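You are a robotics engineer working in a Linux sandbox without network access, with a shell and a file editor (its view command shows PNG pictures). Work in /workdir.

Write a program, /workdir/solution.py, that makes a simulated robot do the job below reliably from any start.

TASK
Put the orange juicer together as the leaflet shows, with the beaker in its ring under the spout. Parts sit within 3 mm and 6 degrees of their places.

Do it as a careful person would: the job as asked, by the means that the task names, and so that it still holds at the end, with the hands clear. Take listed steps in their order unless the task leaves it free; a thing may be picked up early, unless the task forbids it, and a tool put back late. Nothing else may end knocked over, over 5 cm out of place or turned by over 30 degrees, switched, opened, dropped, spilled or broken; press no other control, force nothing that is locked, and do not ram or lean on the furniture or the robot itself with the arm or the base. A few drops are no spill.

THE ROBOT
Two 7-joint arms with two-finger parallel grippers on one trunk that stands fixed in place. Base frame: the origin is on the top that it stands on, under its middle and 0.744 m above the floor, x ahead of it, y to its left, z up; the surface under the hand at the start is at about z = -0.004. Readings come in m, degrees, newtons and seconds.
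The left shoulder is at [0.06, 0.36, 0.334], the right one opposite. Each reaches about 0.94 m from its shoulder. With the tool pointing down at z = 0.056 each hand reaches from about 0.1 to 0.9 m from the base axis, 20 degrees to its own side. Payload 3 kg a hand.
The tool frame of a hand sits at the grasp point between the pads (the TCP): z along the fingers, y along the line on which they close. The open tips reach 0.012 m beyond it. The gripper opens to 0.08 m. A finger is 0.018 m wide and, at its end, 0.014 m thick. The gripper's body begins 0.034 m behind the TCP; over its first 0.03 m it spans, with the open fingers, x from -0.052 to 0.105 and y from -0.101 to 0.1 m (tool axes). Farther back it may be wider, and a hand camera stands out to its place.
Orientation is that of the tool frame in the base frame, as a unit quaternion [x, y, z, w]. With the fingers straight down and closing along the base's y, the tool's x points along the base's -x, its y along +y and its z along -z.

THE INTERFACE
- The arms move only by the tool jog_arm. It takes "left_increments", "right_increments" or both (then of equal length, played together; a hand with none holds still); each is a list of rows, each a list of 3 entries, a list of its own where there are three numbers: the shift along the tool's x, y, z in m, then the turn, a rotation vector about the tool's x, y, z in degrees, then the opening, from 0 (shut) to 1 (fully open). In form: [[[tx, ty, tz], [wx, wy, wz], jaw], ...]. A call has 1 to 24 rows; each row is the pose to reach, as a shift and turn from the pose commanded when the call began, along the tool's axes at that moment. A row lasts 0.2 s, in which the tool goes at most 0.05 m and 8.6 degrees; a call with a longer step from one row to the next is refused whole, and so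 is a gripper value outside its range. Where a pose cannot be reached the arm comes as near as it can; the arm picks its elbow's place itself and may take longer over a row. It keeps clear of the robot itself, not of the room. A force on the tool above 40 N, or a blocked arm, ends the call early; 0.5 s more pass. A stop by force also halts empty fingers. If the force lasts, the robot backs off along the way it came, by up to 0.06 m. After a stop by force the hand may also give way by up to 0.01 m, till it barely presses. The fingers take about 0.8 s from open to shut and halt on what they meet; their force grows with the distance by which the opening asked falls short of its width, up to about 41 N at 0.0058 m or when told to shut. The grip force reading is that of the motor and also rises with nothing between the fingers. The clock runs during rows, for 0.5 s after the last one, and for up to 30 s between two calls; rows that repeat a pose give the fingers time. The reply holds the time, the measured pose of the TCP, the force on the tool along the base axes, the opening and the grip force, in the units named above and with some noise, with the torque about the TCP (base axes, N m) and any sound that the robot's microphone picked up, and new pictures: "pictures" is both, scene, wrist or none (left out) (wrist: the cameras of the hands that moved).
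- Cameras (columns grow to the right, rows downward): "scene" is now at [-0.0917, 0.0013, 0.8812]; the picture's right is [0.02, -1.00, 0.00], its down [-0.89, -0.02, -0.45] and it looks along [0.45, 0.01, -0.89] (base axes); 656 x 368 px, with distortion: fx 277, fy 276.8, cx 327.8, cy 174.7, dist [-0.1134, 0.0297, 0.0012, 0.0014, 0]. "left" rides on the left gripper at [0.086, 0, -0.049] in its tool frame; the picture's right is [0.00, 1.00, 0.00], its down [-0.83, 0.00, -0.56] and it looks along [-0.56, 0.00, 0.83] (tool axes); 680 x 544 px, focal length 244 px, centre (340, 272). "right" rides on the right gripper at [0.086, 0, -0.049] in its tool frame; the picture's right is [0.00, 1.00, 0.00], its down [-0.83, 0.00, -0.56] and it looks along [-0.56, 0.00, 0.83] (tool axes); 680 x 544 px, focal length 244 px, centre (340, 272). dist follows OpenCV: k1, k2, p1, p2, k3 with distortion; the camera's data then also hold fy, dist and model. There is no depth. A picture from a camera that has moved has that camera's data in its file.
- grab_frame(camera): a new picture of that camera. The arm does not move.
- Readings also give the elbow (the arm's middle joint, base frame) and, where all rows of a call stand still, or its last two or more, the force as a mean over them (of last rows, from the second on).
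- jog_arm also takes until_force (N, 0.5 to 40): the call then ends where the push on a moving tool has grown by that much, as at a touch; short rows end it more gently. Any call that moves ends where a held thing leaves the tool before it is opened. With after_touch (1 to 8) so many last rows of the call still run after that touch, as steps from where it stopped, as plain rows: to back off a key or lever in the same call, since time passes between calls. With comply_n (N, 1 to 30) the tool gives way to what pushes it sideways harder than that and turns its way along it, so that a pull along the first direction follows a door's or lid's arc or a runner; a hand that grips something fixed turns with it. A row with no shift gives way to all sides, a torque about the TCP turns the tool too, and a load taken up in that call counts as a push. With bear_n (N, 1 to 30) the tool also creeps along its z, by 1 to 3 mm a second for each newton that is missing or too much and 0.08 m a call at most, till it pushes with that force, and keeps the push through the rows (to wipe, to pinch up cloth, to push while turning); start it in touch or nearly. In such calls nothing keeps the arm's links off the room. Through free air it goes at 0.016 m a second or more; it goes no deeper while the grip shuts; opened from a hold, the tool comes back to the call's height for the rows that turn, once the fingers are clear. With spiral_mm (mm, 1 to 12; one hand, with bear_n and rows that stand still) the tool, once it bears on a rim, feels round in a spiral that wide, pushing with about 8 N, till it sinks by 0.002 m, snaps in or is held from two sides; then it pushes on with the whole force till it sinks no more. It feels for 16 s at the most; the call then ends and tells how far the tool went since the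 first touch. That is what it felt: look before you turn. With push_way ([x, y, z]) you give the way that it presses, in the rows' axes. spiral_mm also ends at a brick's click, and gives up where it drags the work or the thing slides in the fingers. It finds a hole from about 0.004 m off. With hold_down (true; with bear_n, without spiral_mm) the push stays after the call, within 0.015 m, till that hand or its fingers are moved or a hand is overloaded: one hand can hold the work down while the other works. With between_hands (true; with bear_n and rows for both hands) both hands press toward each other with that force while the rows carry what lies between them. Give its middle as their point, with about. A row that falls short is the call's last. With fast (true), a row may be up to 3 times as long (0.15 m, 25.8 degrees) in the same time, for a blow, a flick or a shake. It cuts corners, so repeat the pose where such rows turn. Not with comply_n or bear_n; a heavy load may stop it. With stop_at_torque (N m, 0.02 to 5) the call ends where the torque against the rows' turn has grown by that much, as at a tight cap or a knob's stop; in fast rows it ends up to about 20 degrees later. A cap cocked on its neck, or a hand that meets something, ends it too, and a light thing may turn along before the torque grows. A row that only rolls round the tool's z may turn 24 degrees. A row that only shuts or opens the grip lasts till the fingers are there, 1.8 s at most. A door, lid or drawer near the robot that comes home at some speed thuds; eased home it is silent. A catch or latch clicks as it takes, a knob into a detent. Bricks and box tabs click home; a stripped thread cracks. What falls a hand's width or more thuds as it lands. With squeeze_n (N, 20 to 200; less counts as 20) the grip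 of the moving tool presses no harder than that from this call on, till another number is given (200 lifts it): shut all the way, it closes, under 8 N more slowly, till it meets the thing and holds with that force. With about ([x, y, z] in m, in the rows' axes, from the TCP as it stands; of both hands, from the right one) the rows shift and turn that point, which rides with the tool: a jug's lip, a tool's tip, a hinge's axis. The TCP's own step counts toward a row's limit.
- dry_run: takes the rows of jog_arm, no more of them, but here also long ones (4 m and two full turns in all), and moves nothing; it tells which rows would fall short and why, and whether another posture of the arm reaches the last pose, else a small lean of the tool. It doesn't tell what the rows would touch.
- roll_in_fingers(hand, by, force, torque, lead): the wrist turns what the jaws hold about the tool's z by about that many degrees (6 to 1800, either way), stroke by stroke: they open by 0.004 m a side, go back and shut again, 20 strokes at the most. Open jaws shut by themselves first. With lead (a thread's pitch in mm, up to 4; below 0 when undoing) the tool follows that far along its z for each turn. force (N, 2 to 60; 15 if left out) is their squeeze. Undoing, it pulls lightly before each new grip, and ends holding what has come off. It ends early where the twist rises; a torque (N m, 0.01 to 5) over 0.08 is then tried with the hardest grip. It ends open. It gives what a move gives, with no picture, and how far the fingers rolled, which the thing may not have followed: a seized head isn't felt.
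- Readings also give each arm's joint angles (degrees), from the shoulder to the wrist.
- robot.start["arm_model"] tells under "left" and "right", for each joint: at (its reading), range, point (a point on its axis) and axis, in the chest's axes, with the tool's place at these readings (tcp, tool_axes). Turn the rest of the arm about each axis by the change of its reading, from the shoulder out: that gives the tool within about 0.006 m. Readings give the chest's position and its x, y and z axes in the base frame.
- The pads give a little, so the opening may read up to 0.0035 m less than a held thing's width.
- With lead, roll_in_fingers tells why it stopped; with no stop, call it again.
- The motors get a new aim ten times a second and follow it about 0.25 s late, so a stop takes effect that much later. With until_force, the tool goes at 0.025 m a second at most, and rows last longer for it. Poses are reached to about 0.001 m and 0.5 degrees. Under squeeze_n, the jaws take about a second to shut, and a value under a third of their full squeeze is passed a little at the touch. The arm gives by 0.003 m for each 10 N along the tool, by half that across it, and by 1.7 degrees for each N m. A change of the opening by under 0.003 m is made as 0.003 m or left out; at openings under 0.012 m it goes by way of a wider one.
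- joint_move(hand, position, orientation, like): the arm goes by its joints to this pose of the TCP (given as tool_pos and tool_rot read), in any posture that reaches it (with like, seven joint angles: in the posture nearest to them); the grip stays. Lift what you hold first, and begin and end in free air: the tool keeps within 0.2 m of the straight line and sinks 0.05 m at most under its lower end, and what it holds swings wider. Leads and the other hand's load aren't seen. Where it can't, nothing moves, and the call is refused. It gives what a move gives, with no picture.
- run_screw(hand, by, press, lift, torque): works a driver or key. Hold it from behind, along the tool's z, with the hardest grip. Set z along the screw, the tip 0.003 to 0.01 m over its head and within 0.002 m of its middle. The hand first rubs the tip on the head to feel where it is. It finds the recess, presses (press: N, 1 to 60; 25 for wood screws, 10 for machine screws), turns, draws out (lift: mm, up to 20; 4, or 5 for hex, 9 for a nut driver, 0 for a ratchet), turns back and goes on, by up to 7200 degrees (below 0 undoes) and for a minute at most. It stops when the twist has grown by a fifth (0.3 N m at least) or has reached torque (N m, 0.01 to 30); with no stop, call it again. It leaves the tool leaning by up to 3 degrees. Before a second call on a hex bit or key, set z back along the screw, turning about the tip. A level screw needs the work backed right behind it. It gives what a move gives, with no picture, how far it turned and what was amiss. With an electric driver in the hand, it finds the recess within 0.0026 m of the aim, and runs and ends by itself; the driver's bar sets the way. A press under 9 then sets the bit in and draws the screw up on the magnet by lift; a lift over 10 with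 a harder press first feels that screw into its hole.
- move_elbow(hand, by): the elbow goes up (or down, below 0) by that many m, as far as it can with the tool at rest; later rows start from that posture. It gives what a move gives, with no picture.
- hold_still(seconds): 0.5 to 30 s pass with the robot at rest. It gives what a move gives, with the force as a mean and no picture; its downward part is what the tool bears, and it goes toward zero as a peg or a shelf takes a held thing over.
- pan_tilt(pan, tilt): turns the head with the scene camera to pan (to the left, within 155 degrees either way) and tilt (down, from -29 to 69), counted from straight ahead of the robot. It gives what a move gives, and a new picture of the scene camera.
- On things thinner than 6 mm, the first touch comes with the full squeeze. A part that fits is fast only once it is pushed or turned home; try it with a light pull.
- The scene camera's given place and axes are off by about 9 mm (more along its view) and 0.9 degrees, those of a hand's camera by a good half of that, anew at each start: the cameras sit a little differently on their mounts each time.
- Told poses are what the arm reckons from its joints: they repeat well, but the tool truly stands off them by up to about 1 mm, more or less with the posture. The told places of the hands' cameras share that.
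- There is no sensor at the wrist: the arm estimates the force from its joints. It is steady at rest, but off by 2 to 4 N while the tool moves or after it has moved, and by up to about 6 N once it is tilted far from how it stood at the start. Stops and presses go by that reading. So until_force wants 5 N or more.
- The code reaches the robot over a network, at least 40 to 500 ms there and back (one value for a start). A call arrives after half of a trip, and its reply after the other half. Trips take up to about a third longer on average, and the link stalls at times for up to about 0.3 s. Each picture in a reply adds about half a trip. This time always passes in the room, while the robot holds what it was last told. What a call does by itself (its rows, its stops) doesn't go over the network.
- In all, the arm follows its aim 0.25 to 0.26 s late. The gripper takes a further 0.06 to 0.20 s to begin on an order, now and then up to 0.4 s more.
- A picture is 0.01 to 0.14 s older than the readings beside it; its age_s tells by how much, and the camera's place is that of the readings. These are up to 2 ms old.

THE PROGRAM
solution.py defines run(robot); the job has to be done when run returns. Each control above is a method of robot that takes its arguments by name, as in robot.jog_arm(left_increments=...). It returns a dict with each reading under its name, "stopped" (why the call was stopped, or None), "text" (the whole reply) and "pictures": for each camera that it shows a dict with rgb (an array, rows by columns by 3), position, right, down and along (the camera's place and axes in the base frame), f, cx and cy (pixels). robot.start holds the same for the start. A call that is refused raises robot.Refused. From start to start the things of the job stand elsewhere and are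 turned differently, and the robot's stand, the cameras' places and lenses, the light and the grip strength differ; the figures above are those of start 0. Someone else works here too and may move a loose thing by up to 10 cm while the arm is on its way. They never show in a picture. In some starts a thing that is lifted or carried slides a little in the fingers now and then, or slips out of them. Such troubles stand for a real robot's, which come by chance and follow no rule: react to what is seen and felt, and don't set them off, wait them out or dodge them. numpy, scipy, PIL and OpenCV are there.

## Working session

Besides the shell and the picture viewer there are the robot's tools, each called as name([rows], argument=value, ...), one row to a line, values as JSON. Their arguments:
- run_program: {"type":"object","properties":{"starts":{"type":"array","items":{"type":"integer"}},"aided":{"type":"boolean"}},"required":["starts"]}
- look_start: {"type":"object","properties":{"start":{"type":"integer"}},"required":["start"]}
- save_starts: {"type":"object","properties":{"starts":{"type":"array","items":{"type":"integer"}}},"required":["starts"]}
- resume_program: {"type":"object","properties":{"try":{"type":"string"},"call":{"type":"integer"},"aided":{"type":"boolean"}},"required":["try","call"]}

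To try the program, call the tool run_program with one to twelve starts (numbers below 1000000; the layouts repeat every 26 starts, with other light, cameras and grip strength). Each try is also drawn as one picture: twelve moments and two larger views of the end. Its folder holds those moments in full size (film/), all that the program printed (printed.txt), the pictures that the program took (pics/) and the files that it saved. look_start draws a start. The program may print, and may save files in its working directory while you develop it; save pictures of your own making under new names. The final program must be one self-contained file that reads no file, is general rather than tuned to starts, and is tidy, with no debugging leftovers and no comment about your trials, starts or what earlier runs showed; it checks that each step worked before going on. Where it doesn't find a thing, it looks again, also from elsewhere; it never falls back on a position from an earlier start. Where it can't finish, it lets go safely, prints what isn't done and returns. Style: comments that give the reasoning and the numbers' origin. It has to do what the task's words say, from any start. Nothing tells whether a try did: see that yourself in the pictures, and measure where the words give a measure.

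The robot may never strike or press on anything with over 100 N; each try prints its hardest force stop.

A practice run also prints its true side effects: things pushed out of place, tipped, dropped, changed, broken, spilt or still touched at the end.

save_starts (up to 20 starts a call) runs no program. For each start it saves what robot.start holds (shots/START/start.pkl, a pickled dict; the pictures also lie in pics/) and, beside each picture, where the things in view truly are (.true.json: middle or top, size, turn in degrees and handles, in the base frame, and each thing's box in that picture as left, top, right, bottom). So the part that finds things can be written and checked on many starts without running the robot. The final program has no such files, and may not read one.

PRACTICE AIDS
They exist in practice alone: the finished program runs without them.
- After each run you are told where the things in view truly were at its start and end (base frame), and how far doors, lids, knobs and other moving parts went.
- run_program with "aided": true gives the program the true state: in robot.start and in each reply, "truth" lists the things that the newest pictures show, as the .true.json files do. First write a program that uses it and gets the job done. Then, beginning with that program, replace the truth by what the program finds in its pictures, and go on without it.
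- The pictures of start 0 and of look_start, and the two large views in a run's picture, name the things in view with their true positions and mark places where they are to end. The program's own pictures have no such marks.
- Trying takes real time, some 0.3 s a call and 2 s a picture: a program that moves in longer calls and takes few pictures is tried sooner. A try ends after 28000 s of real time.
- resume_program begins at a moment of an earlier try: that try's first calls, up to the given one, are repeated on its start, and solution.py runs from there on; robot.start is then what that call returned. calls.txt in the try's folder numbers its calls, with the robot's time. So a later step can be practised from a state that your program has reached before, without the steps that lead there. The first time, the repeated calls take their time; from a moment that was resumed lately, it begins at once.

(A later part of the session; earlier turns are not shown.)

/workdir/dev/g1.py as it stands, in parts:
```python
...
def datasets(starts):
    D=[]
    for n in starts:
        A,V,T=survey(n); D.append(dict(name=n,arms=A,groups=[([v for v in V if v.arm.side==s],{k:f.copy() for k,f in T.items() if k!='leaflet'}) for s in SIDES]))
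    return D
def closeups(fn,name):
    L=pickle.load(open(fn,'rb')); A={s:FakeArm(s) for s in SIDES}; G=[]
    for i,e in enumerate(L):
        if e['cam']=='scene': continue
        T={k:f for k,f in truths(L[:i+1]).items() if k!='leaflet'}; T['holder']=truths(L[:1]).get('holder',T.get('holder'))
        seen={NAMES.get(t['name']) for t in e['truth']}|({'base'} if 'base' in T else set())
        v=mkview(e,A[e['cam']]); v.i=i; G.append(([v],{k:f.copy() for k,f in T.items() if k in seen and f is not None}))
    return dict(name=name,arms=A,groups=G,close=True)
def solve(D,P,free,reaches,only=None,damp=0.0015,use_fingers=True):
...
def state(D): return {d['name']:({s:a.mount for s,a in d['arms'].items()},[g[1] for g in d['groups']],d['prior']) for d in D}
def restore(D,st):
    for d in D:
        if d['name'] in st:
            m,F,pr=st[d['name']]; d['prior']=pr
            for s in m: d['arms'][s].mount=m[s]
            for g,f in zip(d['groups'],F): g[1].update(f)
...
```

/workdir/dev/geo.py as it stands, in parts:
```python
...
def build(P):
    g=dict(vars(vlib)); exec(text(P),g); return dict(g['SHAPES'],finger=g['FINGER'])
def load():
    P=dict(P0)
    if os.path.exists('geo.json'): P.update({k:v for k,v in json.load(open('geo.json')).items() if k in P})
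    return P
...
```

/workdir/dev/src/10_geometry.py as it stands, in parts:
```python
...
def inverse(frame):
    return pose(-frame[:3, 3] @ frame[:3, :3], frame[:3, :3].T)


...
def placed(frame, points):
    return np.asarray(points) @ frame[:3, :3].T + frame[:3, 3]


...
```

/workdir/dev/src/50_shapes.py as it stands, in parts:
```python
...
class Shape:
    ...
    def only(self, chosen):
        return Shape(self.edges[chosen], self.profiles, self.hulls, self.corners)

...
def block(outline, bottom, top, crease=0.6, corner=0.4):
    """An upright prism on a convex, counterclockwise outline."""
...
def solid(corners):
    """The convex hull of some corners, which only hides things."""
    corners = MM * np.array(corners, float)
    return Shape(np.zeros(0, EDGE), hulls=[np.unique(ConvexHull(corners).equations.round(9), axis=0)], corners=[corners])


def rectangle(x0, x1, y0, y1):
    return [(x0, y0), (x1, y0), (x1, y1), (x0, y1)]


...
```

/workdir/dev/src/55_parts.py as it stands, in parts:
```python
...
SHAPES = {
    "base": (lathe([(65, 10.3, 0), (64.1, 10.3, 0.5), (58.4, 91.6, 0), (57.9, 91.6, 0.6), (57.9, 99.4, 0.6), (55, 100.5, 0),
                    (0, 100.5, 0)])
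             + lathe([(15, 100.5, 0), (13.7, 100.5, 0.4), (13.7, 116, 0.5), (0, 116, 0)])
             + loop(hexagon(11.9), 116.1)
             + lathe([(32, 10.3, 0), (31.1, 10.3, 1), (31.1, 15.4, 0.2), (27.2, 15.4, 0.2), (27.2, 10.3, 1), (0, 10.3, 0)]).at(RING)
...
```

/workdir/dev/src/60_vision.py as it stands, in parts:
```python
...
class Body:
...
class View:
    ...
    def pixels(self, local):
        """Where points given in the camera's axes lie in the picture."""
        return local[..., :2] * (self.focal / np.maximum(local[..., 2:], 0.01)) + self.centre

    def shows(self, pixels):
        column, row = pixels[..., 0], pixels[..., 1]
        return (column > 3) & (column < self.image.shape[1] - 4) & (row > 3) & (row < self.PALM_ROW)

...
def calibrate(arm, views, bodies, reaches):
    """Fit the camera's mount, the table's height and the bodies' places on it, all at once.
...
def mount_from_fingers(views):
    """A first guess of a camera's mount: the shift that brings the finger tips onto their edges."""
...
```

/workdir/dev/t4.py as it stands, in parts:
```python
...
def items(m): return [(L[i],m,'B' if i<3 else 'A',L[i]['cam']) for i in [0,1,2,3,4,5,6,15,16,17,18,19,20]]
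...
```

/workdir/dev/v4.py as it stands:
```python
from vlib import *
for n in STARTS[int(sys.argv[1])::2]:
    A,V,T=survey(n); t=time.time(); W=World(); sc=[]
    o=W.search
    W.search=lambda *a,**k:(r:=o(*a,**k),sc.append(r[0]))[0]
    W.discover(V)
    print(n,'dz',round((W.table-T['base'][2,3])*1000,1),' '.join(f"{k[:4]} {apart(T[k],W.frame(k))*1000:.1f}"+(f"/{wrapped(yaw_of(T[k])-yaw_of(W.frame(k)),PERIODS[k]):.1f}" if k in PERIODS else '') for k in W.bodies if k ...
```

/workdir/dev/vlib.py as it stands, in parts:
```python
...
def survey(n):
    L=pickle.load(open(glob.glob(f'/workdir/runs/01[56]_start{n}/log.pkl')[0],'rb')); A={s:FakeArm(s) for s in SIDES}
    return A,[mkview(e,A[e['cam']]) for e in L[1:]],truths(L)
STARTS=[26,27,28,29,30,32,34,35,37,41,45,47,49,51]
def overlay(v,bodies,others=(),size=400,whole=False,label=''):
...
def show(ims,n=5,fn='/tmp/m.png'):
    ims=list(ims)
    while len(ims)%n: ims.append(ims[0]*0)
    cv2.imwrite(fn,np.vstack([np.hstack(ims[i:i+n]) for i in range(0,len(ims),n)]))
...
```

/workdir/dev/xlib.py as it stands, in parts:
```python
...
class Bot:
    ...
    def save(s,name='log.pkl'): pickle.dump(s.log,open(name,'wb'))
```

View /workdir/start0/pics/000_scene.png

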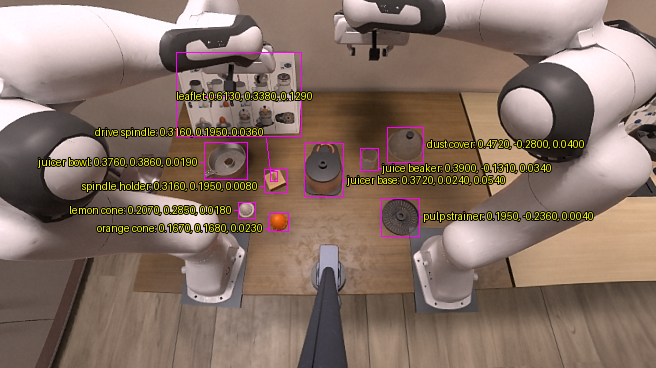

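```bash
cd /workdir/dev/; cat parts_template.txt; cat geo.py; cat > v5.py <<'E'
from vlib import *
ims=[]
for n in (26,27,34,37):
    A,V,T=survey(n)
    for arm in A.values():
        vs=[v for v in V if v.arm is arm]
        if not vs: continue
        arm.mount=mount_from_fingers(vs)
        calibrate(arm,vs,[Body(SHAPES[k],T[k].copy()) for k in ('base','bowl','strainer')],(3,3)+REACHES)
    b=Body(SHAPES['bowl'],T['bowl'])
    c=[]
    for v in V:
        p=placed(inverse(v.frame),T['bowl'][:3,3]); 
        if p[2]>0.05 and v.shows(v.pixels(p)): c.append((np.linalg.norm(p),v))
    c.sort(key=lambda x:x[0])
    r=[overlay(v,[b],size=300,label=str(n)) for _,v in c[:5]]
    ims+=r+[r[0]*0]*(5-len(r))
show(ims)
E
OMP_NUM_THREADS=1 python3 v5.py
```

```text
# Sizes in mm, fitted to calibrated pictures. Each part stands on z = 0, round its own axis;
# the base's ring and fork and the bowl's spout lie toward -y.
RING = pose((0, -<ring=108.9> * MM, 0))
BOARD = pose((0, -0.0963, 0.005), rot(X, -30))
SHAPES = {
    "base": (lathe([(65, <zp=10.5>, 0), (<rb=64>, <zp>, 0.5), (<rt=57>, <zc=94>, 0), (<rd=58.1>, <zc>, 0.6), (<rd>, <zd=99.1>, 0.6), (55, <zt=100.4>, 0),
                    (0, <zt>, 0)])
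             + lathe([(15, <zt>, 0), (<rs=13.75>, <zt>, 0.4), (<rs>, 116, 0.5), (0, 116, 0)])
             + loop(hexagon(<af=12.4>), 116.1)
             + lathe([(32, <zp>, 0), (<ro=31.1>, <zp>, 1), (<ro>, <zr=15>, 0.2), (<ri=27>, <zr>, 0.2), (<ri>, <zp>, 1), (0, <zp>, 0)]).at(RING)
             + block(mirrored([(<p0x=22>, <p0y=-146>), (<p1x=36>, <p1y=-140>), (<p2x=44>, <p2y=-127>), (<p3x=66>, <p3y=-25>),
                               (<p4x=64>, <p4y=40>), (<p5x=57>, <p5y=58>), (<p6x=40>, <p6y=66>)]), <zf=3>, <zp>, 0.4, 0)
             + solid([(x, y, z) for x in (-17, 17) for y in (-78, -58) for z in (90, 104)])),
    "beaker": lathe([(0, 0, 0), (<k0=25>, <kz0=0>, 0.6), (<k1=29>, 75, 1), (<k2=27>, 75, 1), (<k3=23>, <kz=3>, 1), (0, <kz>, 0)], clear=True),
    "spindle": block(hexagon(<saf=12>), 0, <sh=70>),
    "holder": block(rectangle(-<hw=30>, <hw>, -<hw>, <hw>), 0, <hh=24>),
    "bowl": (lathe([(0, 0, 0), (<w0=58>, 0, 0), (<w1=67.5>, <wz1=12>, 0), (<w2=68.5>, <wz2=45>, 1), (<w3=65>, <wz2>, 1), (<w4=64>, <wz4=13>, 0.5),
                    (<w5=56>, <wz5=6>, 0.5), (18, <wz5>, 0), (18, <wz7=22>, 0.6), (15.5, <wz7>, 0.8), (15.5, 0, 0)])
             + block(rectangle(-<sw=9>, <sw>, -99, -67), 0, <sz1=12>, 0.8, 0.2)),
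    "strainer": lathe([(0, 0, 0), (<t0=63>, <tz0=0>, 0), (<t1=63>, <tz1=10>, 0.6), (60, <tz1>, 0.6), (60, <tz3=3>, 0.3), (<t4=15.5>, <tz3>, 0.3),
                       (<t4>, <tz4=16>, 0.6), (<t5=7.5>, <tz4>, 0.8), (<t5>, 0, 0)]),
    "lemon cone": lathe([(0, 0, 0), (<l0=27>, 0, 0), (<l0>, <lz=3>, 0.4), (<l1=20.4>, <lz>, 0.3), (<l2=20.4>, 12, 0), (<l3=18.5>, 22, 0),
                         (<l4=14>, 32, 0), (<l5=7>, 40, 0), (0, <lt=43>, 0)]),
    "orange cone": lathe([(0, 0, 0), (<o0=29>, 0, 0), (<o1=29>, 12, 0), (<o2=27>, 25, 0), (<o3=21>, 38, 0), (<o4=10>, 50, 0),
                          (0, 54, 0)]),
    "cover": (lathe([(0, 0, 0), (<c0=64>, 0, 0.3), (<c0>, <cz0=8>, 0.6), (<c1=68.5>, <cz0>, 1), (<c2=63.5>, <cz1=11>, 0), (<c3=59>, <cz3=42>, 0),
                     (<c4=42>, <cz4=65>, 0.3), (0, <cz4>, 0)], clear=True)
              + lathe([(0, <nz0=66>, 0), (<n0=8>, <nz0>, 0), (<n0>, <nz1=73>, 0), (<n3=11>, <nz1>, 0), (<n1=12.5>, 75, 0), (<n1>, <nz2=86>, 0), (<n2=11>, 88, 0.3), (0, 88, 0)])),
    # The leaflet's board leans back by 30 degrees; its border and the lines between its panels show.
    "leaflet": (lines(*[((u, 0, 0), (u, 0, 300)) for u in (-210, 210)], *[((-210, 0, v), (210, 0, v)) for v in (0, 300)],
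                      *[((u, 0, 8), (u, 0, 269)) for u in (-201, -121, -41, 41, 121, 201)], step=10)
                + solid([(u, depth, v) for u in (-208, 208) for depth in (1, 4) for v in (2, 298)])).at(BOARD),
}
# The borders of a finger's rubber tip, and the whole finger as a solid; y points away from the pad.
FINGER = (lines(((8.7, 2, <fa=9.3>), (8.7, 7, <fa>)), ((8.7, <fb=9.3>, 7), (8.7, <fc=9.3>, -5)),
                ((7, <fd=7.7>, -6), (-7, <fe=6.8>, -6)), ((-8.7, 1.5, <ff=-6>), (-8.7, 5.5, <ff>)), step=1.3)
          + solid([(x, y, z) for x in (-8.3, 8.3) for y in (-1, 14) for z in (-5, 8.5)])
          + solid([(x, y, z) for x in (-9, 9) for y, z in ((10.5, -7), (15, -7), (14, -40), (29, -40))]))
import re,json,os
from vlib import *
import vlib
from scipy.spatial import cKDTree
TPL=open('/workdir/dev/parts_template.txt').read()
P0={k:float(v) for k,v in re.findall(r'<(\w+)=([-\d.]+)>',TPL)}
def text(P,nd=None): return re.sub(r'<(\w+)(=[-\d.]+)?>',lambda m:(f'{round(P[m[1]],nd):g}' if nd else repr(float(P[m[1]]))),TPL)
def build(P):
    g=dict(vars(vlib)); exec(text(P),g); return dict(g['SHAPES'],finger=g['FINGER'])
def load():
    P=dict(P0)
    if os.path.exists('geo.json'): P.update({k:v for k,v in json.load(open('geo.json')).items() if k in P})
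    return P
def save(P):
    json.dump(P,open('geo.json','w')); open('src/55_parts.py','w').write(text(P,1)+'\n\n')
if __name__=='__main__': save(load())
```

View /tmp/m.png

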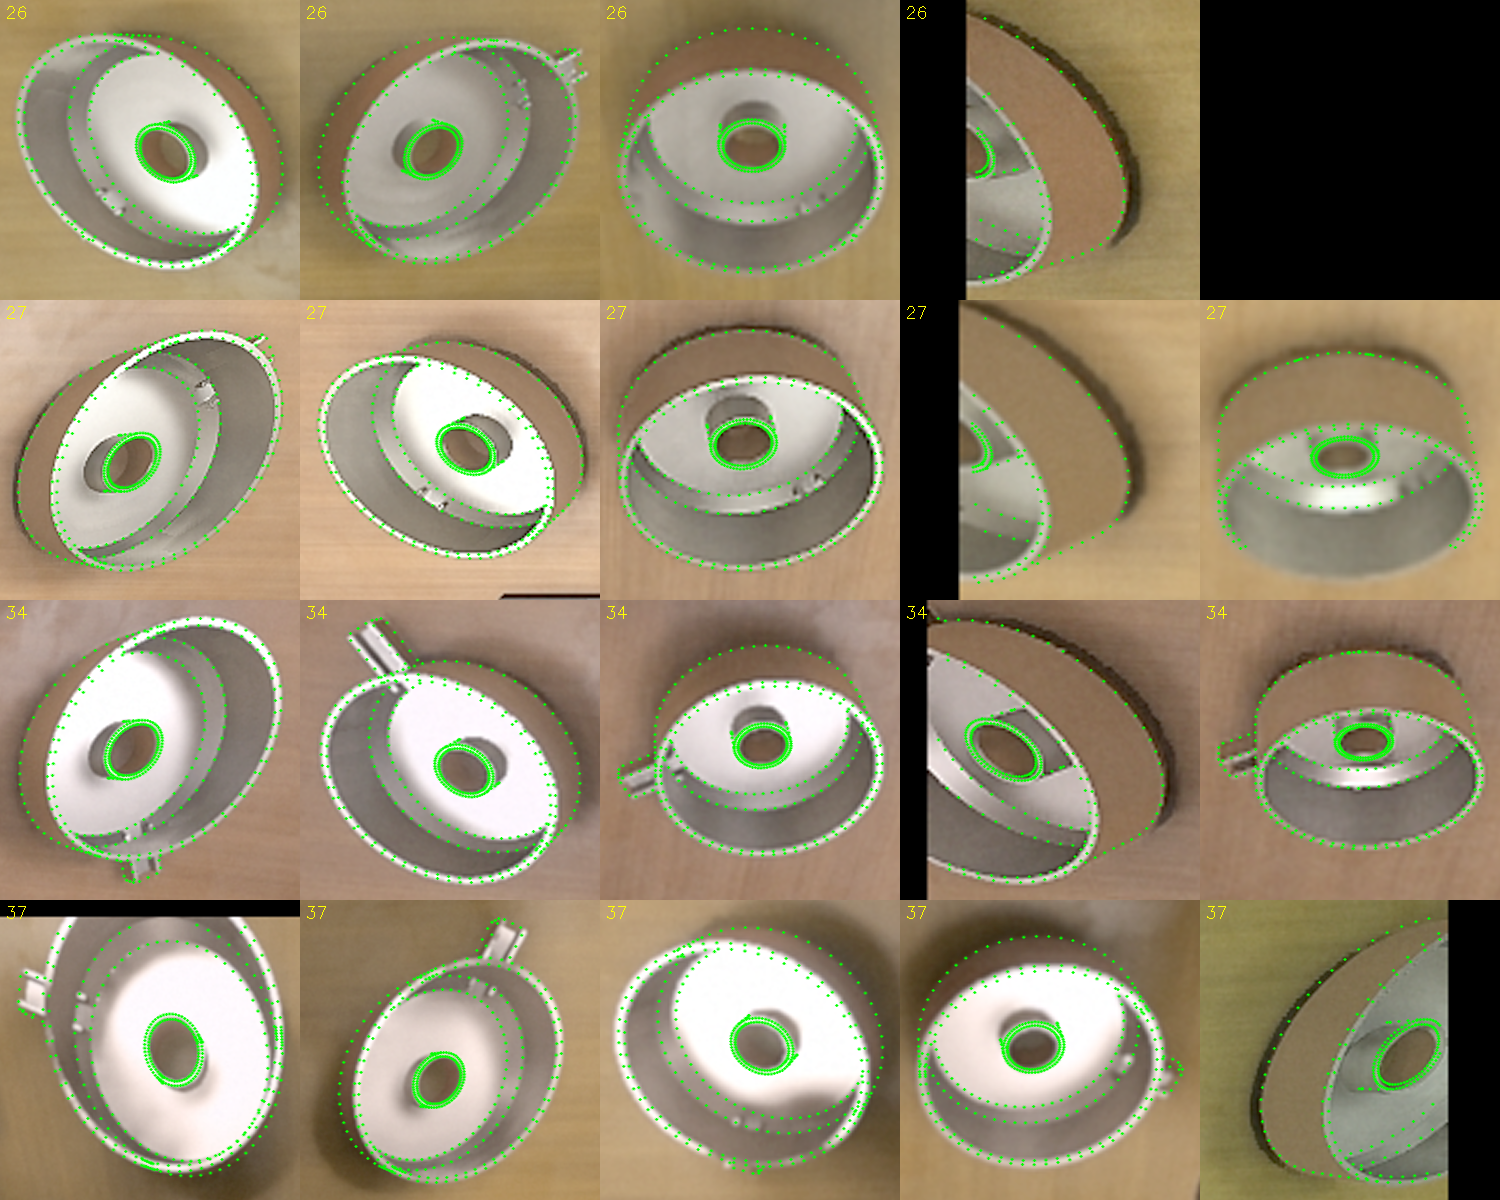

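```bash
cd /workdir/dev/; python3 - <<'E'
import pickle,glob
for f in sorted(glob.glob('../runs/0[01][0-9]_*/log.pkl')):
    if '015' in f or '016' in f: continue
    L=pickle.load(open(f,'rb'))
    try: print(f,[(e.get('tag'),e.get('cam','')[:1]) for e in L])
    except Exception as ex: print(f,type(L),ex)
E
cat g3.py; cat g1.py; ls ../runs/*/pics 2>/dev/null | head -40; ls ../pics
```

```text
../runs/005_start0/log.pkl [('leaflet', 'l'), ('leaflet', 'l'), ('leaflet', 'l'), ('leaflet', 'l'), ('leaflet', 'l'), ('leaflet', 'l'), ('juicer bowl', 'l'), ('juicer bowl', 'l'), ('drive spindle', 'l'), ('drive spindle', 'l'), ('lemon cone', 'l'), ('lemon cone', 'l'), ('orange cone', 'l'), ('orange cone', 'l'), ('pulp strainer', 'r'), ('pulp strainer', 'r'), ('dust cover', 'r'), ('dust cover', 'r'), ('juice beaker', 'r'), ('juice beaker', 'r'), ('juicer base', 'r'), ('juicer base', 'r')]
../runs/006_start22/log.pkl [('base', 'r'), ('base', 'r'), ('base', 'r'), ('base', 'r'), ('base', 'r'), ('base', 'r'), ('base', 'r'), ('beaker', 'r'), ('strainer', 'r'), ('strainer', 'r'), ('strainer', 'r'), ('cover', 'r'), ('cover', 'r'), ('cover', 'r'), ('scene', 's'), ('base', 'l'), ('base', 'l'), ('base', 'l'), ('base', 'l'), ('base', 'l'), ('base', 'l'), ('bowl', 'l'), ('drive spindle', 'l'), ('drive spindle', 'l'), ('drive spindle', 'l'), ('lemon cone', 'l'), ('lemon cone', 'l'), ('hand', 'r'), ('hand', 'r'), ('pole', 'r'), ('armbase', 'r')]
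../runs/008_start22/log.pkl [('scene', 's'), ('base', 'l'), ('base', 'l'), ('base', 'l'), ('base', 'l'), ('base', 'l'), ('base', 'l'), ('base', 'r'), ('base', 'r'), ('base', 'r'), ('base', 'r'), ('base', 'r'), ('lemon cone hover', 'l'), ('lemon cone open', 'l'), ('lemon cone held', 'l'), ('lemon cone below', 'r'), ('lemon cone under', 'r'), ('lemon cone back', 'l'), ('orange cone hover', 'r'), ('orange cone open', 'r'), ('orange cone held', 'r'), ('orange cone below', 'l'), ('orange cone under', 'l')]
../runs/010_start13/log.pkl [('scene', 's'), ('juice beaker hover', 'l'), ('juice beaker low', 'l'), ('juice beaker open', 'l'), ('juice beaker held', 'l'), ('juice beaker over', 'l'), ('juice beaker near', 'l'), ('juice beaker touch', 'l'), ('juice beaker left', 'l'), ('juice beaker scene', 's'), ('drive spindle hover', 'r'), ('drive spindle low', 'r'), ('drive spindle open', 'r'), ('drive spindle held', 'r'), ('drive spindle -100', 'l'), ('drive spindle over', 'r'), ('drive spindle near', 'r'), ('drive spindle touch', 'r'), ('drive spindle twisted', 'r'), ('drive spindle left', 'r'), ('drive spindle scene', 's'), ('juicer bowl hover', 'r'), ('juicer bowl low', 'r'), ('juicer bowl open', 'r'), ('juicer bowl held', 'r'), ('juicer bowl over', 'r'), ('juicer bowl near', 'r'), ('juicer bowl touch', 'r'), ('juicer bowl left', 'r'), ('juicer bowl scene', 's')]
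../runs/013_start13/log.pkl [('s0', 's'), ('scene', 's'), ('pulp strainer hover', 'l'), ('pulp strainer low', 'l'), ('pulp strainer open', 'l'), ('pulp strainer held', 'l'), ('pulp strainer -50', 'r'), ('pulp strainer -100', 'r'), ('pulp strainer over', 'l'), ('pulp strainer near', 'l'), ('pulp strainer touch', 'l'), ('pulp strainer left', 'l'), ('pulp strainer scene', 's')]
../runs/014_start13/log.pkl [('s0', 's'), ('scene', 's'), ('lemon cone hover', 'l'), ('lemon cone low', 'l'), ('lemon cone open', 'l'), ('lemon cone held', 'l'), ('lemon cone over', 'l'), ('lemon cone near', 'l'), ('lemon cone touch', 'l'), ('lemon cone twisted', 'l'), ('lemon cone left', 'l'), ('lemon cone scene', 's'), ('orange cone hover', 'l'), ('orange cone low', 'l'), ('orange cone open', 'l'), ('orange cone held', 'l'), ('orange cone over', 'l'), ('orange cone near', 'l'), ('orange cone touch', 'l'), ('orange cone left', 'l'), ('orange cone scene', 's'), ('dust cover hover', 'r'), ('dust cover low', 'r'), ('dust cover open', 'r'), ('dust cover held', 'r'), ('dust cover -50', 'l'), ('dust cover -100', 'l'), ('dust cover over', 'r'), ('dust cover near', 'r'), ('dust cover touch', 'r'), ('dust cover left', 'r'), ('dust cover scene', 's')]
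from g1 import *
P=load(); save(P); D=datasets(STARTS)+[closeups('log13.pkl','c13')]; restore(D,pickle.load(open('gstate.pkl','rb')))
solve(D,P,[k for k in P if k[0] in 'wtf'],(1,.7,.7,.7,.6,.6)); save(P)
pickle.dump(state(D),open('gstate.pkl','wb'))
# joint fit of shape sizes, mounts and poses
from geo import *
def datasets(starts):
    D=[]
    for n in starts:
        A,V,T=survey(n); D.append(dict(name=n,arms=A,groups=[([v for v in V if v.arm.side==s],{k:f.copy() for k,f in T.items() if k!='leaflet'}) for s in SIDES]))
    return D
def closeups(fn,name):
    L=pickle.load(open(fn,'rb')); A={s:FakeArm(s) for s in SIDES}; G=[]
    for i,e in enumerate(L):
        if e['cam']=='scene': continue
        T={k:f for k,f in truths(L[:i+1]).items() if k!='leaflet'}; T['holder']=truths(L[:1]).get('holder',T.get('holder'))
        seen={NAMES.get(t['name']) for t in e['truth']}|({'base'} if 'base' in T else set())
        v=mkview(e,A[e['cam']]); v.i=i; G.append(([v],{k:f.copy() for k,f in T.items() if k in seen and f is not None}))
    return dict(name=name,arms=A,groups=G,close=True)
def solve(D,P,free,reaches,only=None,damp=0.0015,use_fingers=True):
    for d in D:
        if 'prior' not in d: d['prior']=[{k:f.copy() for k,f in g[1].items()} for g in d['groups']]
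    for it,reach in enumerate(reaches):
        S=build(P); dS={n:np.zeros((len(s.edges),3,len(free))) for n,s in S.items()}
        if it==0 or True:
            for j,k in enumerate(free):
                S2=build({**P,k:P[k]+1e-6})
                for n in S:
                    if len(S2[n].edges)==len(S[n].edges): dS[n][:,:,j]=(S2[n].edges['point']-S[n].edges['point'])/1e-9
        trees={n:cKDTree(s.edges['point']) for n,s in S.items()}; nf=len(free); NN=np.eye(nf)/damp**2; bb=np.zeros(nf); back=[]; tal={}
        for d in D:
            for side,arm in d['arms'].items():
                N=np.zeros((nf+6,nf+6)); b=np.zeros(nf+6); pr=MOUNT_ERROR**-2.; N[nf:,nf:]=np.diag(pr); b[nf:]=-twist_between(np.eye(4),arm.mount)*pr; loc=[]
                for (views,F),F0 in zip(d['groups'],d['prior']):
                    if views[0].arm is not arm: continue
                    B={n:Body(S[n],f) for n,f in F.items()}
                    for v in views:
                        for f in v.fingers: f.shape=S['finger']
                    for n in list(B)+['finger']*use_fingers:
                        if only and n not in only: continue
                        M=np.zeros((nf+12,nf+12)); m=np.zeros(nf+12)
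                        for v in views:
                            for body in ([B[n]] if n!='finger' else v.fingers if v.e[side+'_grasp_force']<3 else []):
                                rec=[]; ol=v.outline; v.outline=lambda *a:(rec.append(ol(*a)),rec[-1])[1]
                                sl,miss,fo=v.equations(body,list(B.values()),reach); del v.outline; tal[n]=tal.get(n,0)+fo
                                if not len(miss): continue
                                l=rec[0][0]; l=l[v.shows(v.pixels(l))]; tc=inverse(v.frame)@body.frame
                                ix=trees[n].query(placed(inverse(tc),l))[1]; own=sl@twist_change(tc)
                                R=np.c_[np.einsum('ni,nij->nj',own[:,:3],dS[n][ix]),-sl,own*(n!='finger')]
                                M+=R.T@R; m+=R.T@miss
                        sg=leeway(.0006,.0005,.4 if d.get('close') else .02,1.) if not(d.get('close') and n!='finger' and F0[n][2,3]>0.008) else leeway(.0007,.0007,.8,1.5)
                        if n!='finger': m[-6:]-=twist_between(F0[n],F[n])/sg**2
                        Q=np.linalg.inv(M[-6:,-6:]+np.diag(sg**-2.)); C=M[:-6,-6:]; N+=M[:-6,:-6]-C@Q@C.T; b+=m[:-6]-C@Q@m[-6:]
                        if n!='finger': loc.append((F,n,Q,C,m[-6:]))
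                Q=np.linalg.inv(N[nf:,nf:]); C=N[:nf,nf:]; NN+=N[:nf,:nf]-C@Q@C.T; bb+=b[:nf]-C@Q@b[nf:]; back.append((arm,Q,C,b[nf:],loc))
        x=np.linalg.solve(NN,bb) if nf else np.zeros(0)
        for k,dx in zip(free,x): P[k]+=dx*1000
        for arm,Q,C,b,loc in back:
            y=Q@(b-C.T@x); arm.mount=nudged(arm.mount,y)
            for F,n,Q2,C2,m in loc: F[n]=nudged(F[n],Q2@(m-C2.T@np.r_[x,y]))
    print(reach,{n:round(t[0]/t[1],2) for n,t in tal.items()})
    if nf: sd=np.sqrt(np.diag(np.linalg.inv(NN)))*1000; print(' '.join(f'{k}={P[k]:.1f}'+(f'({s:.1f})' if s>0.3 else '') for k,s in zip(free,sd)))
def state(D): return {d['name']:({s:a.mount for s,a in d['arms'].items()},[g[1] for g in d['groups']],d['prior']) for d in D}
def restore(D,st):
    for d in D:
        if d['name'] in st:
            m,F,pr=st[d['name']]; d['prior']=pr
            for s in m: d['arms'][s].mount=m[s]
            for g,f in zip(d['groups'],F): g[1].update(f)
def pic(D,P,name,i,n,size=400):
    d=[d for d in D if d['name']==name][0]; S=build(P)
    vs,F=[g for g in d['groups'] if g[0][0].i==i][0]; B={k:Body(S[k],f) for k,f in F.items()}
    return overlay(vs[0],[B[n]] if n!='finger' else vs[0].fingers[:1],list(B.values()),size,label=f'{i}')
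000_scene.png
```

```bash
cd /workdir/dev/; cat > v6.py <<'E'
from vlib import *
ims=[]
st=pickle.load(open('gstate.pkl','rb'))
for f,tags in (('005_start0',('juicer bowl',)),('006_start22',('bowl',)),('010_start13',('juicer bowl hover','juicer bowl open','juicer bowl near','juicer bowl left')),('013_start13',('pulp strainer over',))):
    L=pickle.load(open(f'../runs/{f}/log.pkl','rb'))
    for i,e in enumerate(L):
        if e['tag'] in tags:
            im=e['rgb'][...,::-1]; im=cv2.resize(im,(500,400),interpolation=cv2.INTER_AREA); im=((im/255.)**0.7*255).astype(np.uint8); cv2.putText(im,e['tag'],(5,18),0,0.55,(0,255,255),1); ims.append(im)
show(ims,3)
E
OMP_NUM_THREADS=1 python3 v6.py
```

```text
(no output)
```

View /tmp/m.png

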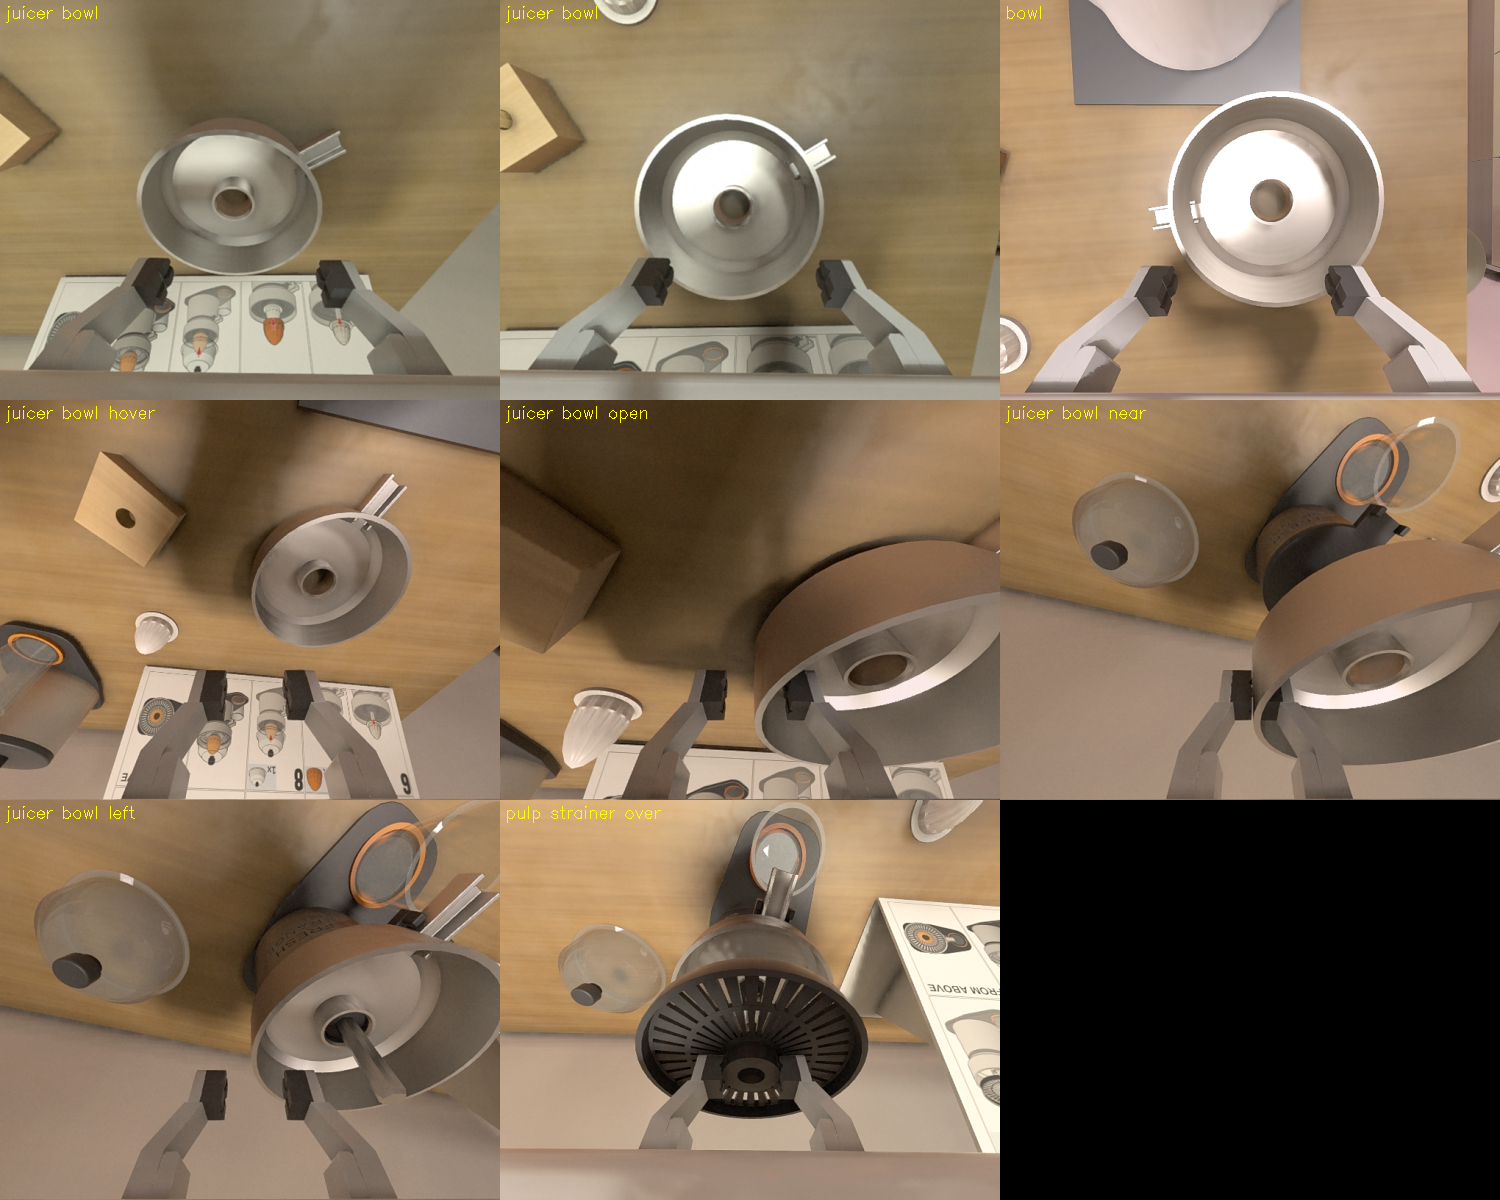

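```bash
cd /workdir/dev/; python3 - <<'E'
import pickle
# rebuild the close-up log (too large to keep in one file) on demand
open('vlib.py','a').write('''
def log13():
    return sum((pickle.load(open(f'/workdir/runs/{f}_start13/log.pkl','rb')) for f in ('010','013','014')),[])
''')
s=open('g1.py').read().replace("L=pickle.load(open(fn,'rb')); A","L=log13() if fn=='log13.pkl' else pickle.load(open(fn,'rb')); A"); open('g1.py','w').write(s)
st=pickle.load(open('gstate.pkl','rb')); print(len(st['c13'][1]))
E
cat > v7.py <<'E'
from g1 import *
P=load(); D=[closeups('log13.pkl','c13')]; print(len(D[0]['groups'])); restore(D,pickle.load(open('gstate.pkl','rb'))); S=build(P)
ims=[]
for vs,F in D[0]['groups']:
    v=vs[0]
    if v.e['tag'] in ('juicer bowl hover','juicer bowl low','juicer bowl left','pulp strainer over','pulp strainer left','lemon cone over','lemon cone left','dust cover over'):
        B={k:Body(S[k],f) for k,f in F.items()}; sp=Body(S['bowl'].only(~S['bowl'].edges['round']),F['bowl'])
        ims.append(overlay(v,[sp],list(B.values()),370,label=v.e['tag']))
show(ims,4)
E
OMP_NUM_THREADS=1 python3 v7.py
```

```text
63
63
```

View /tmp/m.png

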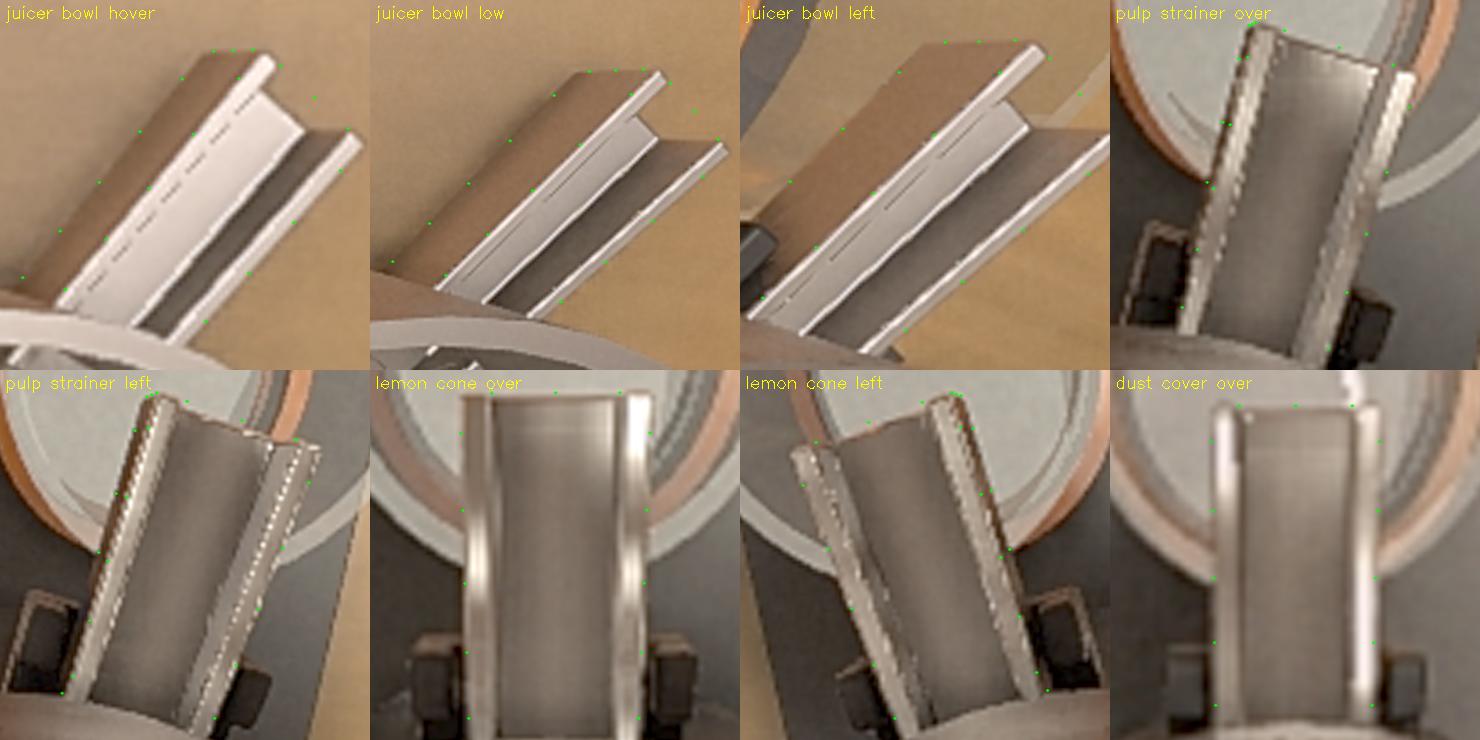

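```bash
cd /workdir/dev/; python3 - <<'E'
s=open('parts_template.txt').read()
s=s.replace("""             + block(rectangle(-<sw=9>, <sw>, -99, -67), 0, <sz1=12>, 0.8, 0.2)),""",
"""             + block(rectangle(-<sw=9>, -<si=6.9>, -99, -57), 0, <sz1=12>, 1, 0) + block(rectangle(<si>, <sw>, -99, -57), 0, <sz1>, 1, 0)
             + solid([(x, y, z) for x in (-8, 8) for y in (-99, -57) for z in (0, 3.5)])),""")
open('parts_template.txt','w').write(s)
E
cat > g3.py <<'E'
from g1 import *
P=load(); save(P); D=datasets(STARTS)+[closeups('log13.pkl','c13')]; restore(D,pickle.load(open('gstate.pkl','rb')))
solve(D,P,['sw','si','sz1'],(1,.7,.7,.7,.6,.6)); save(P)
pickle.dump(state(D),open('gstate.pkl','wb'))
E
time OMP_NUM_THREADS=1 python3 g3.py; (OMP_NUM_THREADS=1 python3 v4.py 0 & OMP_NUM_THREADS=1 python3 v4.py 1; wait)
```

```text
0.6 {'base': np.float64(0.6), 'beaker': np.float64(0.5), 'spindle': np.float64(0.48), 'bowl': np.float64(0.58), 'strainer': np.float64(0.5), 'lemon cone': np.float64(0.68), 'orange cone': np.float64(0.59), 'cover': np.float64(0.35), 'holder': np.float64(0.74), 'finger': np.float64(0.64)}
sw=9.4 si=6.8 sz1=11.1
26 dz 0.1 base 1.2/-0.1 leaf 2.0/0.0 bowl 2.3/-1.2 stra 0.4 cove 0.9 oran 1.5 lemo 2.0 hold 1.5/0.0 beak 0.6 spin 1.3/-6.3 [0.77 0.82 0.75 0.51 0.72 0.87 0.81 0.62] 19
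28 dz -0.4 base 1.3/0.1 leaf 2.0/0.0 bowl 2.7/1.4 stra 1.3 cove 1.1 oran 1.1 lemo 2.3 hold 2.0/-0.0 beak 1.9 spin 2.1/0.3 [0.8  0.82 0.8  0.57 0.9  0.75 0.79 0.57] 29
30 dz 0.2 base 1.7/0.0 leaf 1.0/0.0 bowl 3.7/-2.1 stra 1.8 cove 2.6 oran 1.7 lemo 2.5 hold 2.8/0.1 beak 1.4 spin 3.0/-1.2 [0.69 0.77 0.77 0.38 0.83 0.74 0.74 0.53] 28
34 dz 0.0 base 0.0/0.4 leaf 0.0/0.0 bowl 0.7/1.3 stra 0.8 cove 0.7 oran 0.6 lemo 0.7 hold 0.1/-0.2 beak 0.9 spin 0.3/-26.6 [0.66 0.82 0.64 0.56 0.77 0.81 0.83 0.56] 28
37 dz -0.8 base 0.8/0.4 leaf 1.0/0.0 bowl 3.2/0.6 stra 2.9 cove 1.4 oran 1.7 lemo 1.7 hold 2.6/0.3 beak 1.2 spin 2.8/1.4 [0.71 0.79 0.77 0.48 0.88 0.92 0.84 0.58] 29
45 dz 0.5 base 0.5/-0.3 leaf 1.0/0.0 bowl 0.5/0.6 stra 1.0 cove 0.4 oran 1.1 lemo 0.6 hold 1.2/-0.1 beak 0.7 spin 0.9/5.4 [0.82 0.8  0.75 0.64 0.83 0.88 0.67 0.6 ] 29
49 dz -0.4 base 0.6/-0.5 leaf 1.0/0.0 bowl 0.5/-0.6 stra 0.2 cove 0.2 oran 0.9 lemo 0.7 hold 0.7/-0.4 beak 0.6 spin 0.7/0.4 [0.83 0.83 0.78 0.52 0.92 0.71 0.79 0.61] 29
27 dz 0.3 base 1.0/-0.3 bowl 0.7/-2.7 stra 0.3 cove 0.4 oran 0.8 lemo 0.7 hold 0.4/0.6 beak 0.9 spin 0.7/2.3 [0.76 0.77 0.76 0.57 0.81 0.8  0.72 0.61] 30
29 dz -0.1 base 0.4/0.4 leaf 1.0/0.0 bowl 2.4/-1.0 stra 1.0 cove 0.8 oran 0.5 lemo 0.5 hold 1.0/-0.1 beak 1.0 spin 0.7/3.9 [0.75 0.75 0.77 0.61 0.91 0.87 0.8  0.54] 28
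32 dz -0.4 base 0.7/0.2 leaf 1.0/0.0 bowl 1.1/0.1 stra 0.7 cove 1.0 oran 0.6 lemo 0.9 hold 1.2/-0.5 beak 0.9 spin 1.1/0.4 [0.84 0.78 0.78 0.52 0.88 0.82 0.8  0.54] 28
35 dz -0.4 base 2.2/-1.6 leaf 1.0/-1.0 bowl 2.6/0.4 stra 2.2 cove 2.3 oran 1.2 lemo 5.7 hold 4.1/-0.1 beak 0.6 spin 3.8/1.8 [0.58 0.7  0.73 0.53 0.79 0.7  0.66 0.56] 28
41 dz -0.4 base 0.8/0.2 leaf 1.4/0.0 bowl 0.9/0.3 stra 1.0 cove 0.2 oran 0.4 lemo 0.7 hold 0.8/-0.1 beak 1.0 spin 0.2/-1.6 [0.84 0.75 0.7  0.57 0.87 0.75 0.78 0.53] 29
47 dz -0.3 base 0.8/0.2 leaf 1.0/0.0 bowl 0.7/3.1 stra 0.2 cove 0.4 oran 0.7 lemo 1.0 hold 1.3/-0.5 beak 0.3 spin 1.4/4.7 [0.8  0.79 0.77 0.61 0.88 0.75 0.8  0.63] 29
51 dz 0.1 base 0.8/0.2 leaf 1.4/0.0 bowl 1.0/-0.9 stra 0.8 cove 1.1 oran 0.0 lemo 2.1 hold 0.5/-0.4 beak 0.8 spin 0.4/1.4 [0.78 0.84 0.73 0.49 0.91 0.79 0.81 0.61] 29
real	0m27.285s
user	0m26.107s
sys	0m1.150s
```

```bash
cd /workdir/dev/; grep -h "stop\|Stop" ../runs/01[0-4]*/printed.txt | cut -c1-330 | sort | uniq | awk 'NR%9==0' | head -8; grep -h "up 0\.\|press\|spiral\|twist" ../runs/01[0-4]*/printed.txt | cut -c1-260 | head -40; cat p1.py
```

```text
   touch 1.8 0.0 0 d [ 1.3 -0.3  4.2] yaw -0.2 F [-0.4  0.1  0.6] [0.04 0.04 0.22] w 0.0309 | the force on the tool changed by as much as w | ['stops so far: 1, the hardest at 40 N']
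   up 0.0564 d [ 0.8 -0.1 -0.1] yaw 0.2 F [-1.2 -1.7 -1.8] [ 0.11 -0.1   0.07] w 0.0564 |  | ['taken']
   press d [ 0.9 -0.5 -1.2] yaw 0.2 F [-1.3  3.2 10.7] [0.1  0.14 0.23] w 0.0561 |  | []
   up 0.0119 d [ 0.5 -0.2  0.2] yaw -0.1 F [-1.6  1.2 -2. ] [-0.23 -0.22  0.06] w 0.0119 |  | ['taken']
   twist d [ 0.7 -0.2 -1.2] yaw -6.7 F [-2.1  0.1  1.7] [-0.11 -0.28  0.03] w 0.0122 |  the torque grew by the amount asked; the com | []
   press d [ 0.8 -0.1 -1.2] yaw -6.4 F [-5.1 -1.8 10.3] [-0.16 -0.16  0.12] w 0.0122 |  | []
   up 0.0041 d [-0.3  1.  -0.2] yaw -0.1 F [-1.1  0.  -1.7] [-0.22 -0.12 -0.12] w 0.0037 |  | ['taken']
   press d [ 1.1  0.5 -0.8] yaw 0.2 F [-3.6  1.2 11.2] [-0.09 -0.15  0.03] w 0.0037 |  | []
   up 0.0309 d [0.  0.3 0. ] yaw 0.1 F [-0.7 -0.4 -1.1] [-0.03 -0.03  0.  ] w 0.0309 |  | ['taken']
   press d [ 1.3 -0.2  2.3] yaw 0.0 F [-2.9  2.  12.9] [ 0.04 -0.02  0.06] w 0.0309 |  | ['stops so far: 1, the hardest at 40 N']
   up 0.0408 d [-0.1 -0.2  0.1] yaw 0.3 F [-1.6  0.  -0.6] [ 0.08 -0.12  0.08] w 0.0408 |  | ['taken']
   twist d [ 0.   0.4 -0.9] yaw -16.3 F [-0.6 -0.1  0. ] [-0.1  0.   0.5] w 0.0408 | the torque grew by the amount asked; the comm | []
   press d [ 0.1  0.3 -1. ] yaw -16.3 F [-4.7  3.1 10.1] [0.01 0.02 0.48] w 0.0408 |  | []
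   up 0.0568 d [ 0.1 -0.4  0.2] yaw -0.0 F [-1.5  0.  -1.2] [ 0.   -0.1   0.12] w 0.0568 |  | ['taken']
   press d [-0.1 -0.6 -1.7] yaw 0.0 F [-5.6  2.4 11.5] [0.17 0.02 0.27] w 0.0568 |  | []
   up 0.0252 d [ 0.4  0.7 -0.1] yaw 0.0 F [-1.9 -0.6  0.5] [ 0.11 -0.42 -0.01] w 0.0252 |  | ['taken']
   press d [ 0.3  0.5 -7.9] yaw 0.1 F [-4.6 -1.3 11.3] [-0.21 -0.13 -0.09] w 0.0252 |  | []
import time,json,pickle,sys,glob
exec(''.join(open(f'/workdir/dev/src/{f}').read() for f in ('10_geometry.py','20_kinematics.py','30_collision.py')))
np.set_printoptions(precision=0,suppress=True,linewidth=200)
def dn(yaw,pitch=0): return rot(Z,yaw)@FINGERS_DOWN@rot(Y,pitch)
PARK=np.array([-130.,-5,0,120,0,65,0])
T=pickle.load(open('truths.pkl','rb')); rng=np.random.default_rng(0)
P={'juice beaker':(0.029,0.075,0.070,0.076,0.0105,0.06),'drive spindle':(0.007,0.07,0.055,0.04,0.100,0.055),'juicer bowl':(0.069,0.045,0.036,0.03,0.100,0.085),'pulp strainer':(0.063,0.016,0.018,0.055,0.119,0.075),'lemon cone':(0.027,0.043,0.016,0.06,0.135,0.06),'orange cone':(0.029,0.054,0.023,0.075,0.138,0.07),'dust cover':(0.069,0.088,0.083,0.05,0.145,0.075)}
for L in range(26):
    tr=T[L]; tz=tr['juicer base']['foot_top_z'][0]; F={}
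    for n,t in tr.items():
        F[n]=upright(*t['centre'][:2],t['foot_top_z'][0] if n!='spindle holder' else tz,t['yaw'])@pose((0,{'juicer base':0.04,'juicer bowl':0.0155}.get(n,0),0))
    def prisms(side,skip):
        o=TRUNK+arm_prisms('left' if side=='right' else 'right',PARK)+[prism(upright(0,0,0),2,2,0,-0.1,tz-0.004)]
        b=F['juicer base']; o+=[prism(b,0,0,0.066,0,0.1),prism(b,0,0,0.014,0,0.116),prism(b@pose((0,-0.068,0)),0.016,0.012,0,0,0.112),prism(b@pose((0,-0.1,0)),0,0.01,0.04,0,0.015)]
        o+=[prism(F['spindle holder'],.03,.03,0,0,.024),prism(F['leaflet']@pose((0,-0.0963,0.005),rot(X,-30)),.21,.003,0,0,.3)]
        o+=[prism(F[n],0,0,P[n][0],0,P[n][1]) for n in P if n!=skip and n in F and not(n=='juicer bowl' and skip in('pulp strainer','lemon cone','orange cone'))]
        return o
    out=[]
    for n,(r,h,gz,w,seat,lift) in P.items():
        if n not in F: continue
        b=F['juicer base']; goal=b@pose((0,-0.1089*(n=='juice beaker'),seat)); res={}
        for s in SIDES:
            pr=prisms(s,n)
            if n=='juicer bowl': Gs=[[upright(0,0,0,a)@pose((0,0.067,gz),dn(f))] for a in range(-135,136,15) for f in (0,180)]
            else: Gs=[[pose((0,0,gz),dn(y)) for y in range(0,360,60 if n=='drive spindle' else 15)]]
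            best=(99,None,None); anyp=anyq=99
            for G in Gs:
                off=upright(0,0,0,90)
                if n=='juicer bowl': off=np.eye(4)
                p=find_approaches(s,[([raised(F[n]@off@g,0.06),F[n]@off@g],0) for g in G],pr,hand_balls(w),PARK)
                q=find_approaches(s,[([raised(goal@off@g,lift),goal@off@g],0) for g in G],pr,hand_balls(w),PARK)
                if p: anyp=min(anyp,p[0].cost)
                if q: anyq=min(anyq,q[0].cost)
                if p and q and p[0].cost+q[0].cost<best[0]: best=(p[0].cost+q[0].cost,p[0],q[0])
            res[s]=best+(anyp,anyq)
        s=min(res,key=lambda s:res[s][0]); c,p,q,_,_=res[s]
        if p is None: out.append(f"{n[-6:]}:RELAY "+' '.join(f'{k[0]}{v[3]:.0f}/{v[4]:.0f}' for k,v in res.items()))
        else:
            t=time.time(); hs=[Router(s,a,b_,prisms(s,n),hand_balls(w),tz+0.13,60,rng).route() for a,b_ in((PARK,p.joints),(p.joints,q.joints),(q.joints,PARK))]
            (max(p.cost,q.cost)>2.6 or not all(hs) or max(abs(p.joints[4]),abs(q.joints[4]))>70) and out.append(f"{n[-6:]}:{s[0]} {p.cost:.1f}{'*' if abs(p.joints[4])>70 else ''} {q.cost:.1f}{'*' if abs(q.joints[4])>70 else ''} {''.join(str(len(h)) if h else 'X' for h in hs)}"+(f' {time.time()-t:.0f}s' if time.time()-t>2 else ''))
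        F[n]=goal
    print(L,' | '.join(out),flush=True)
```

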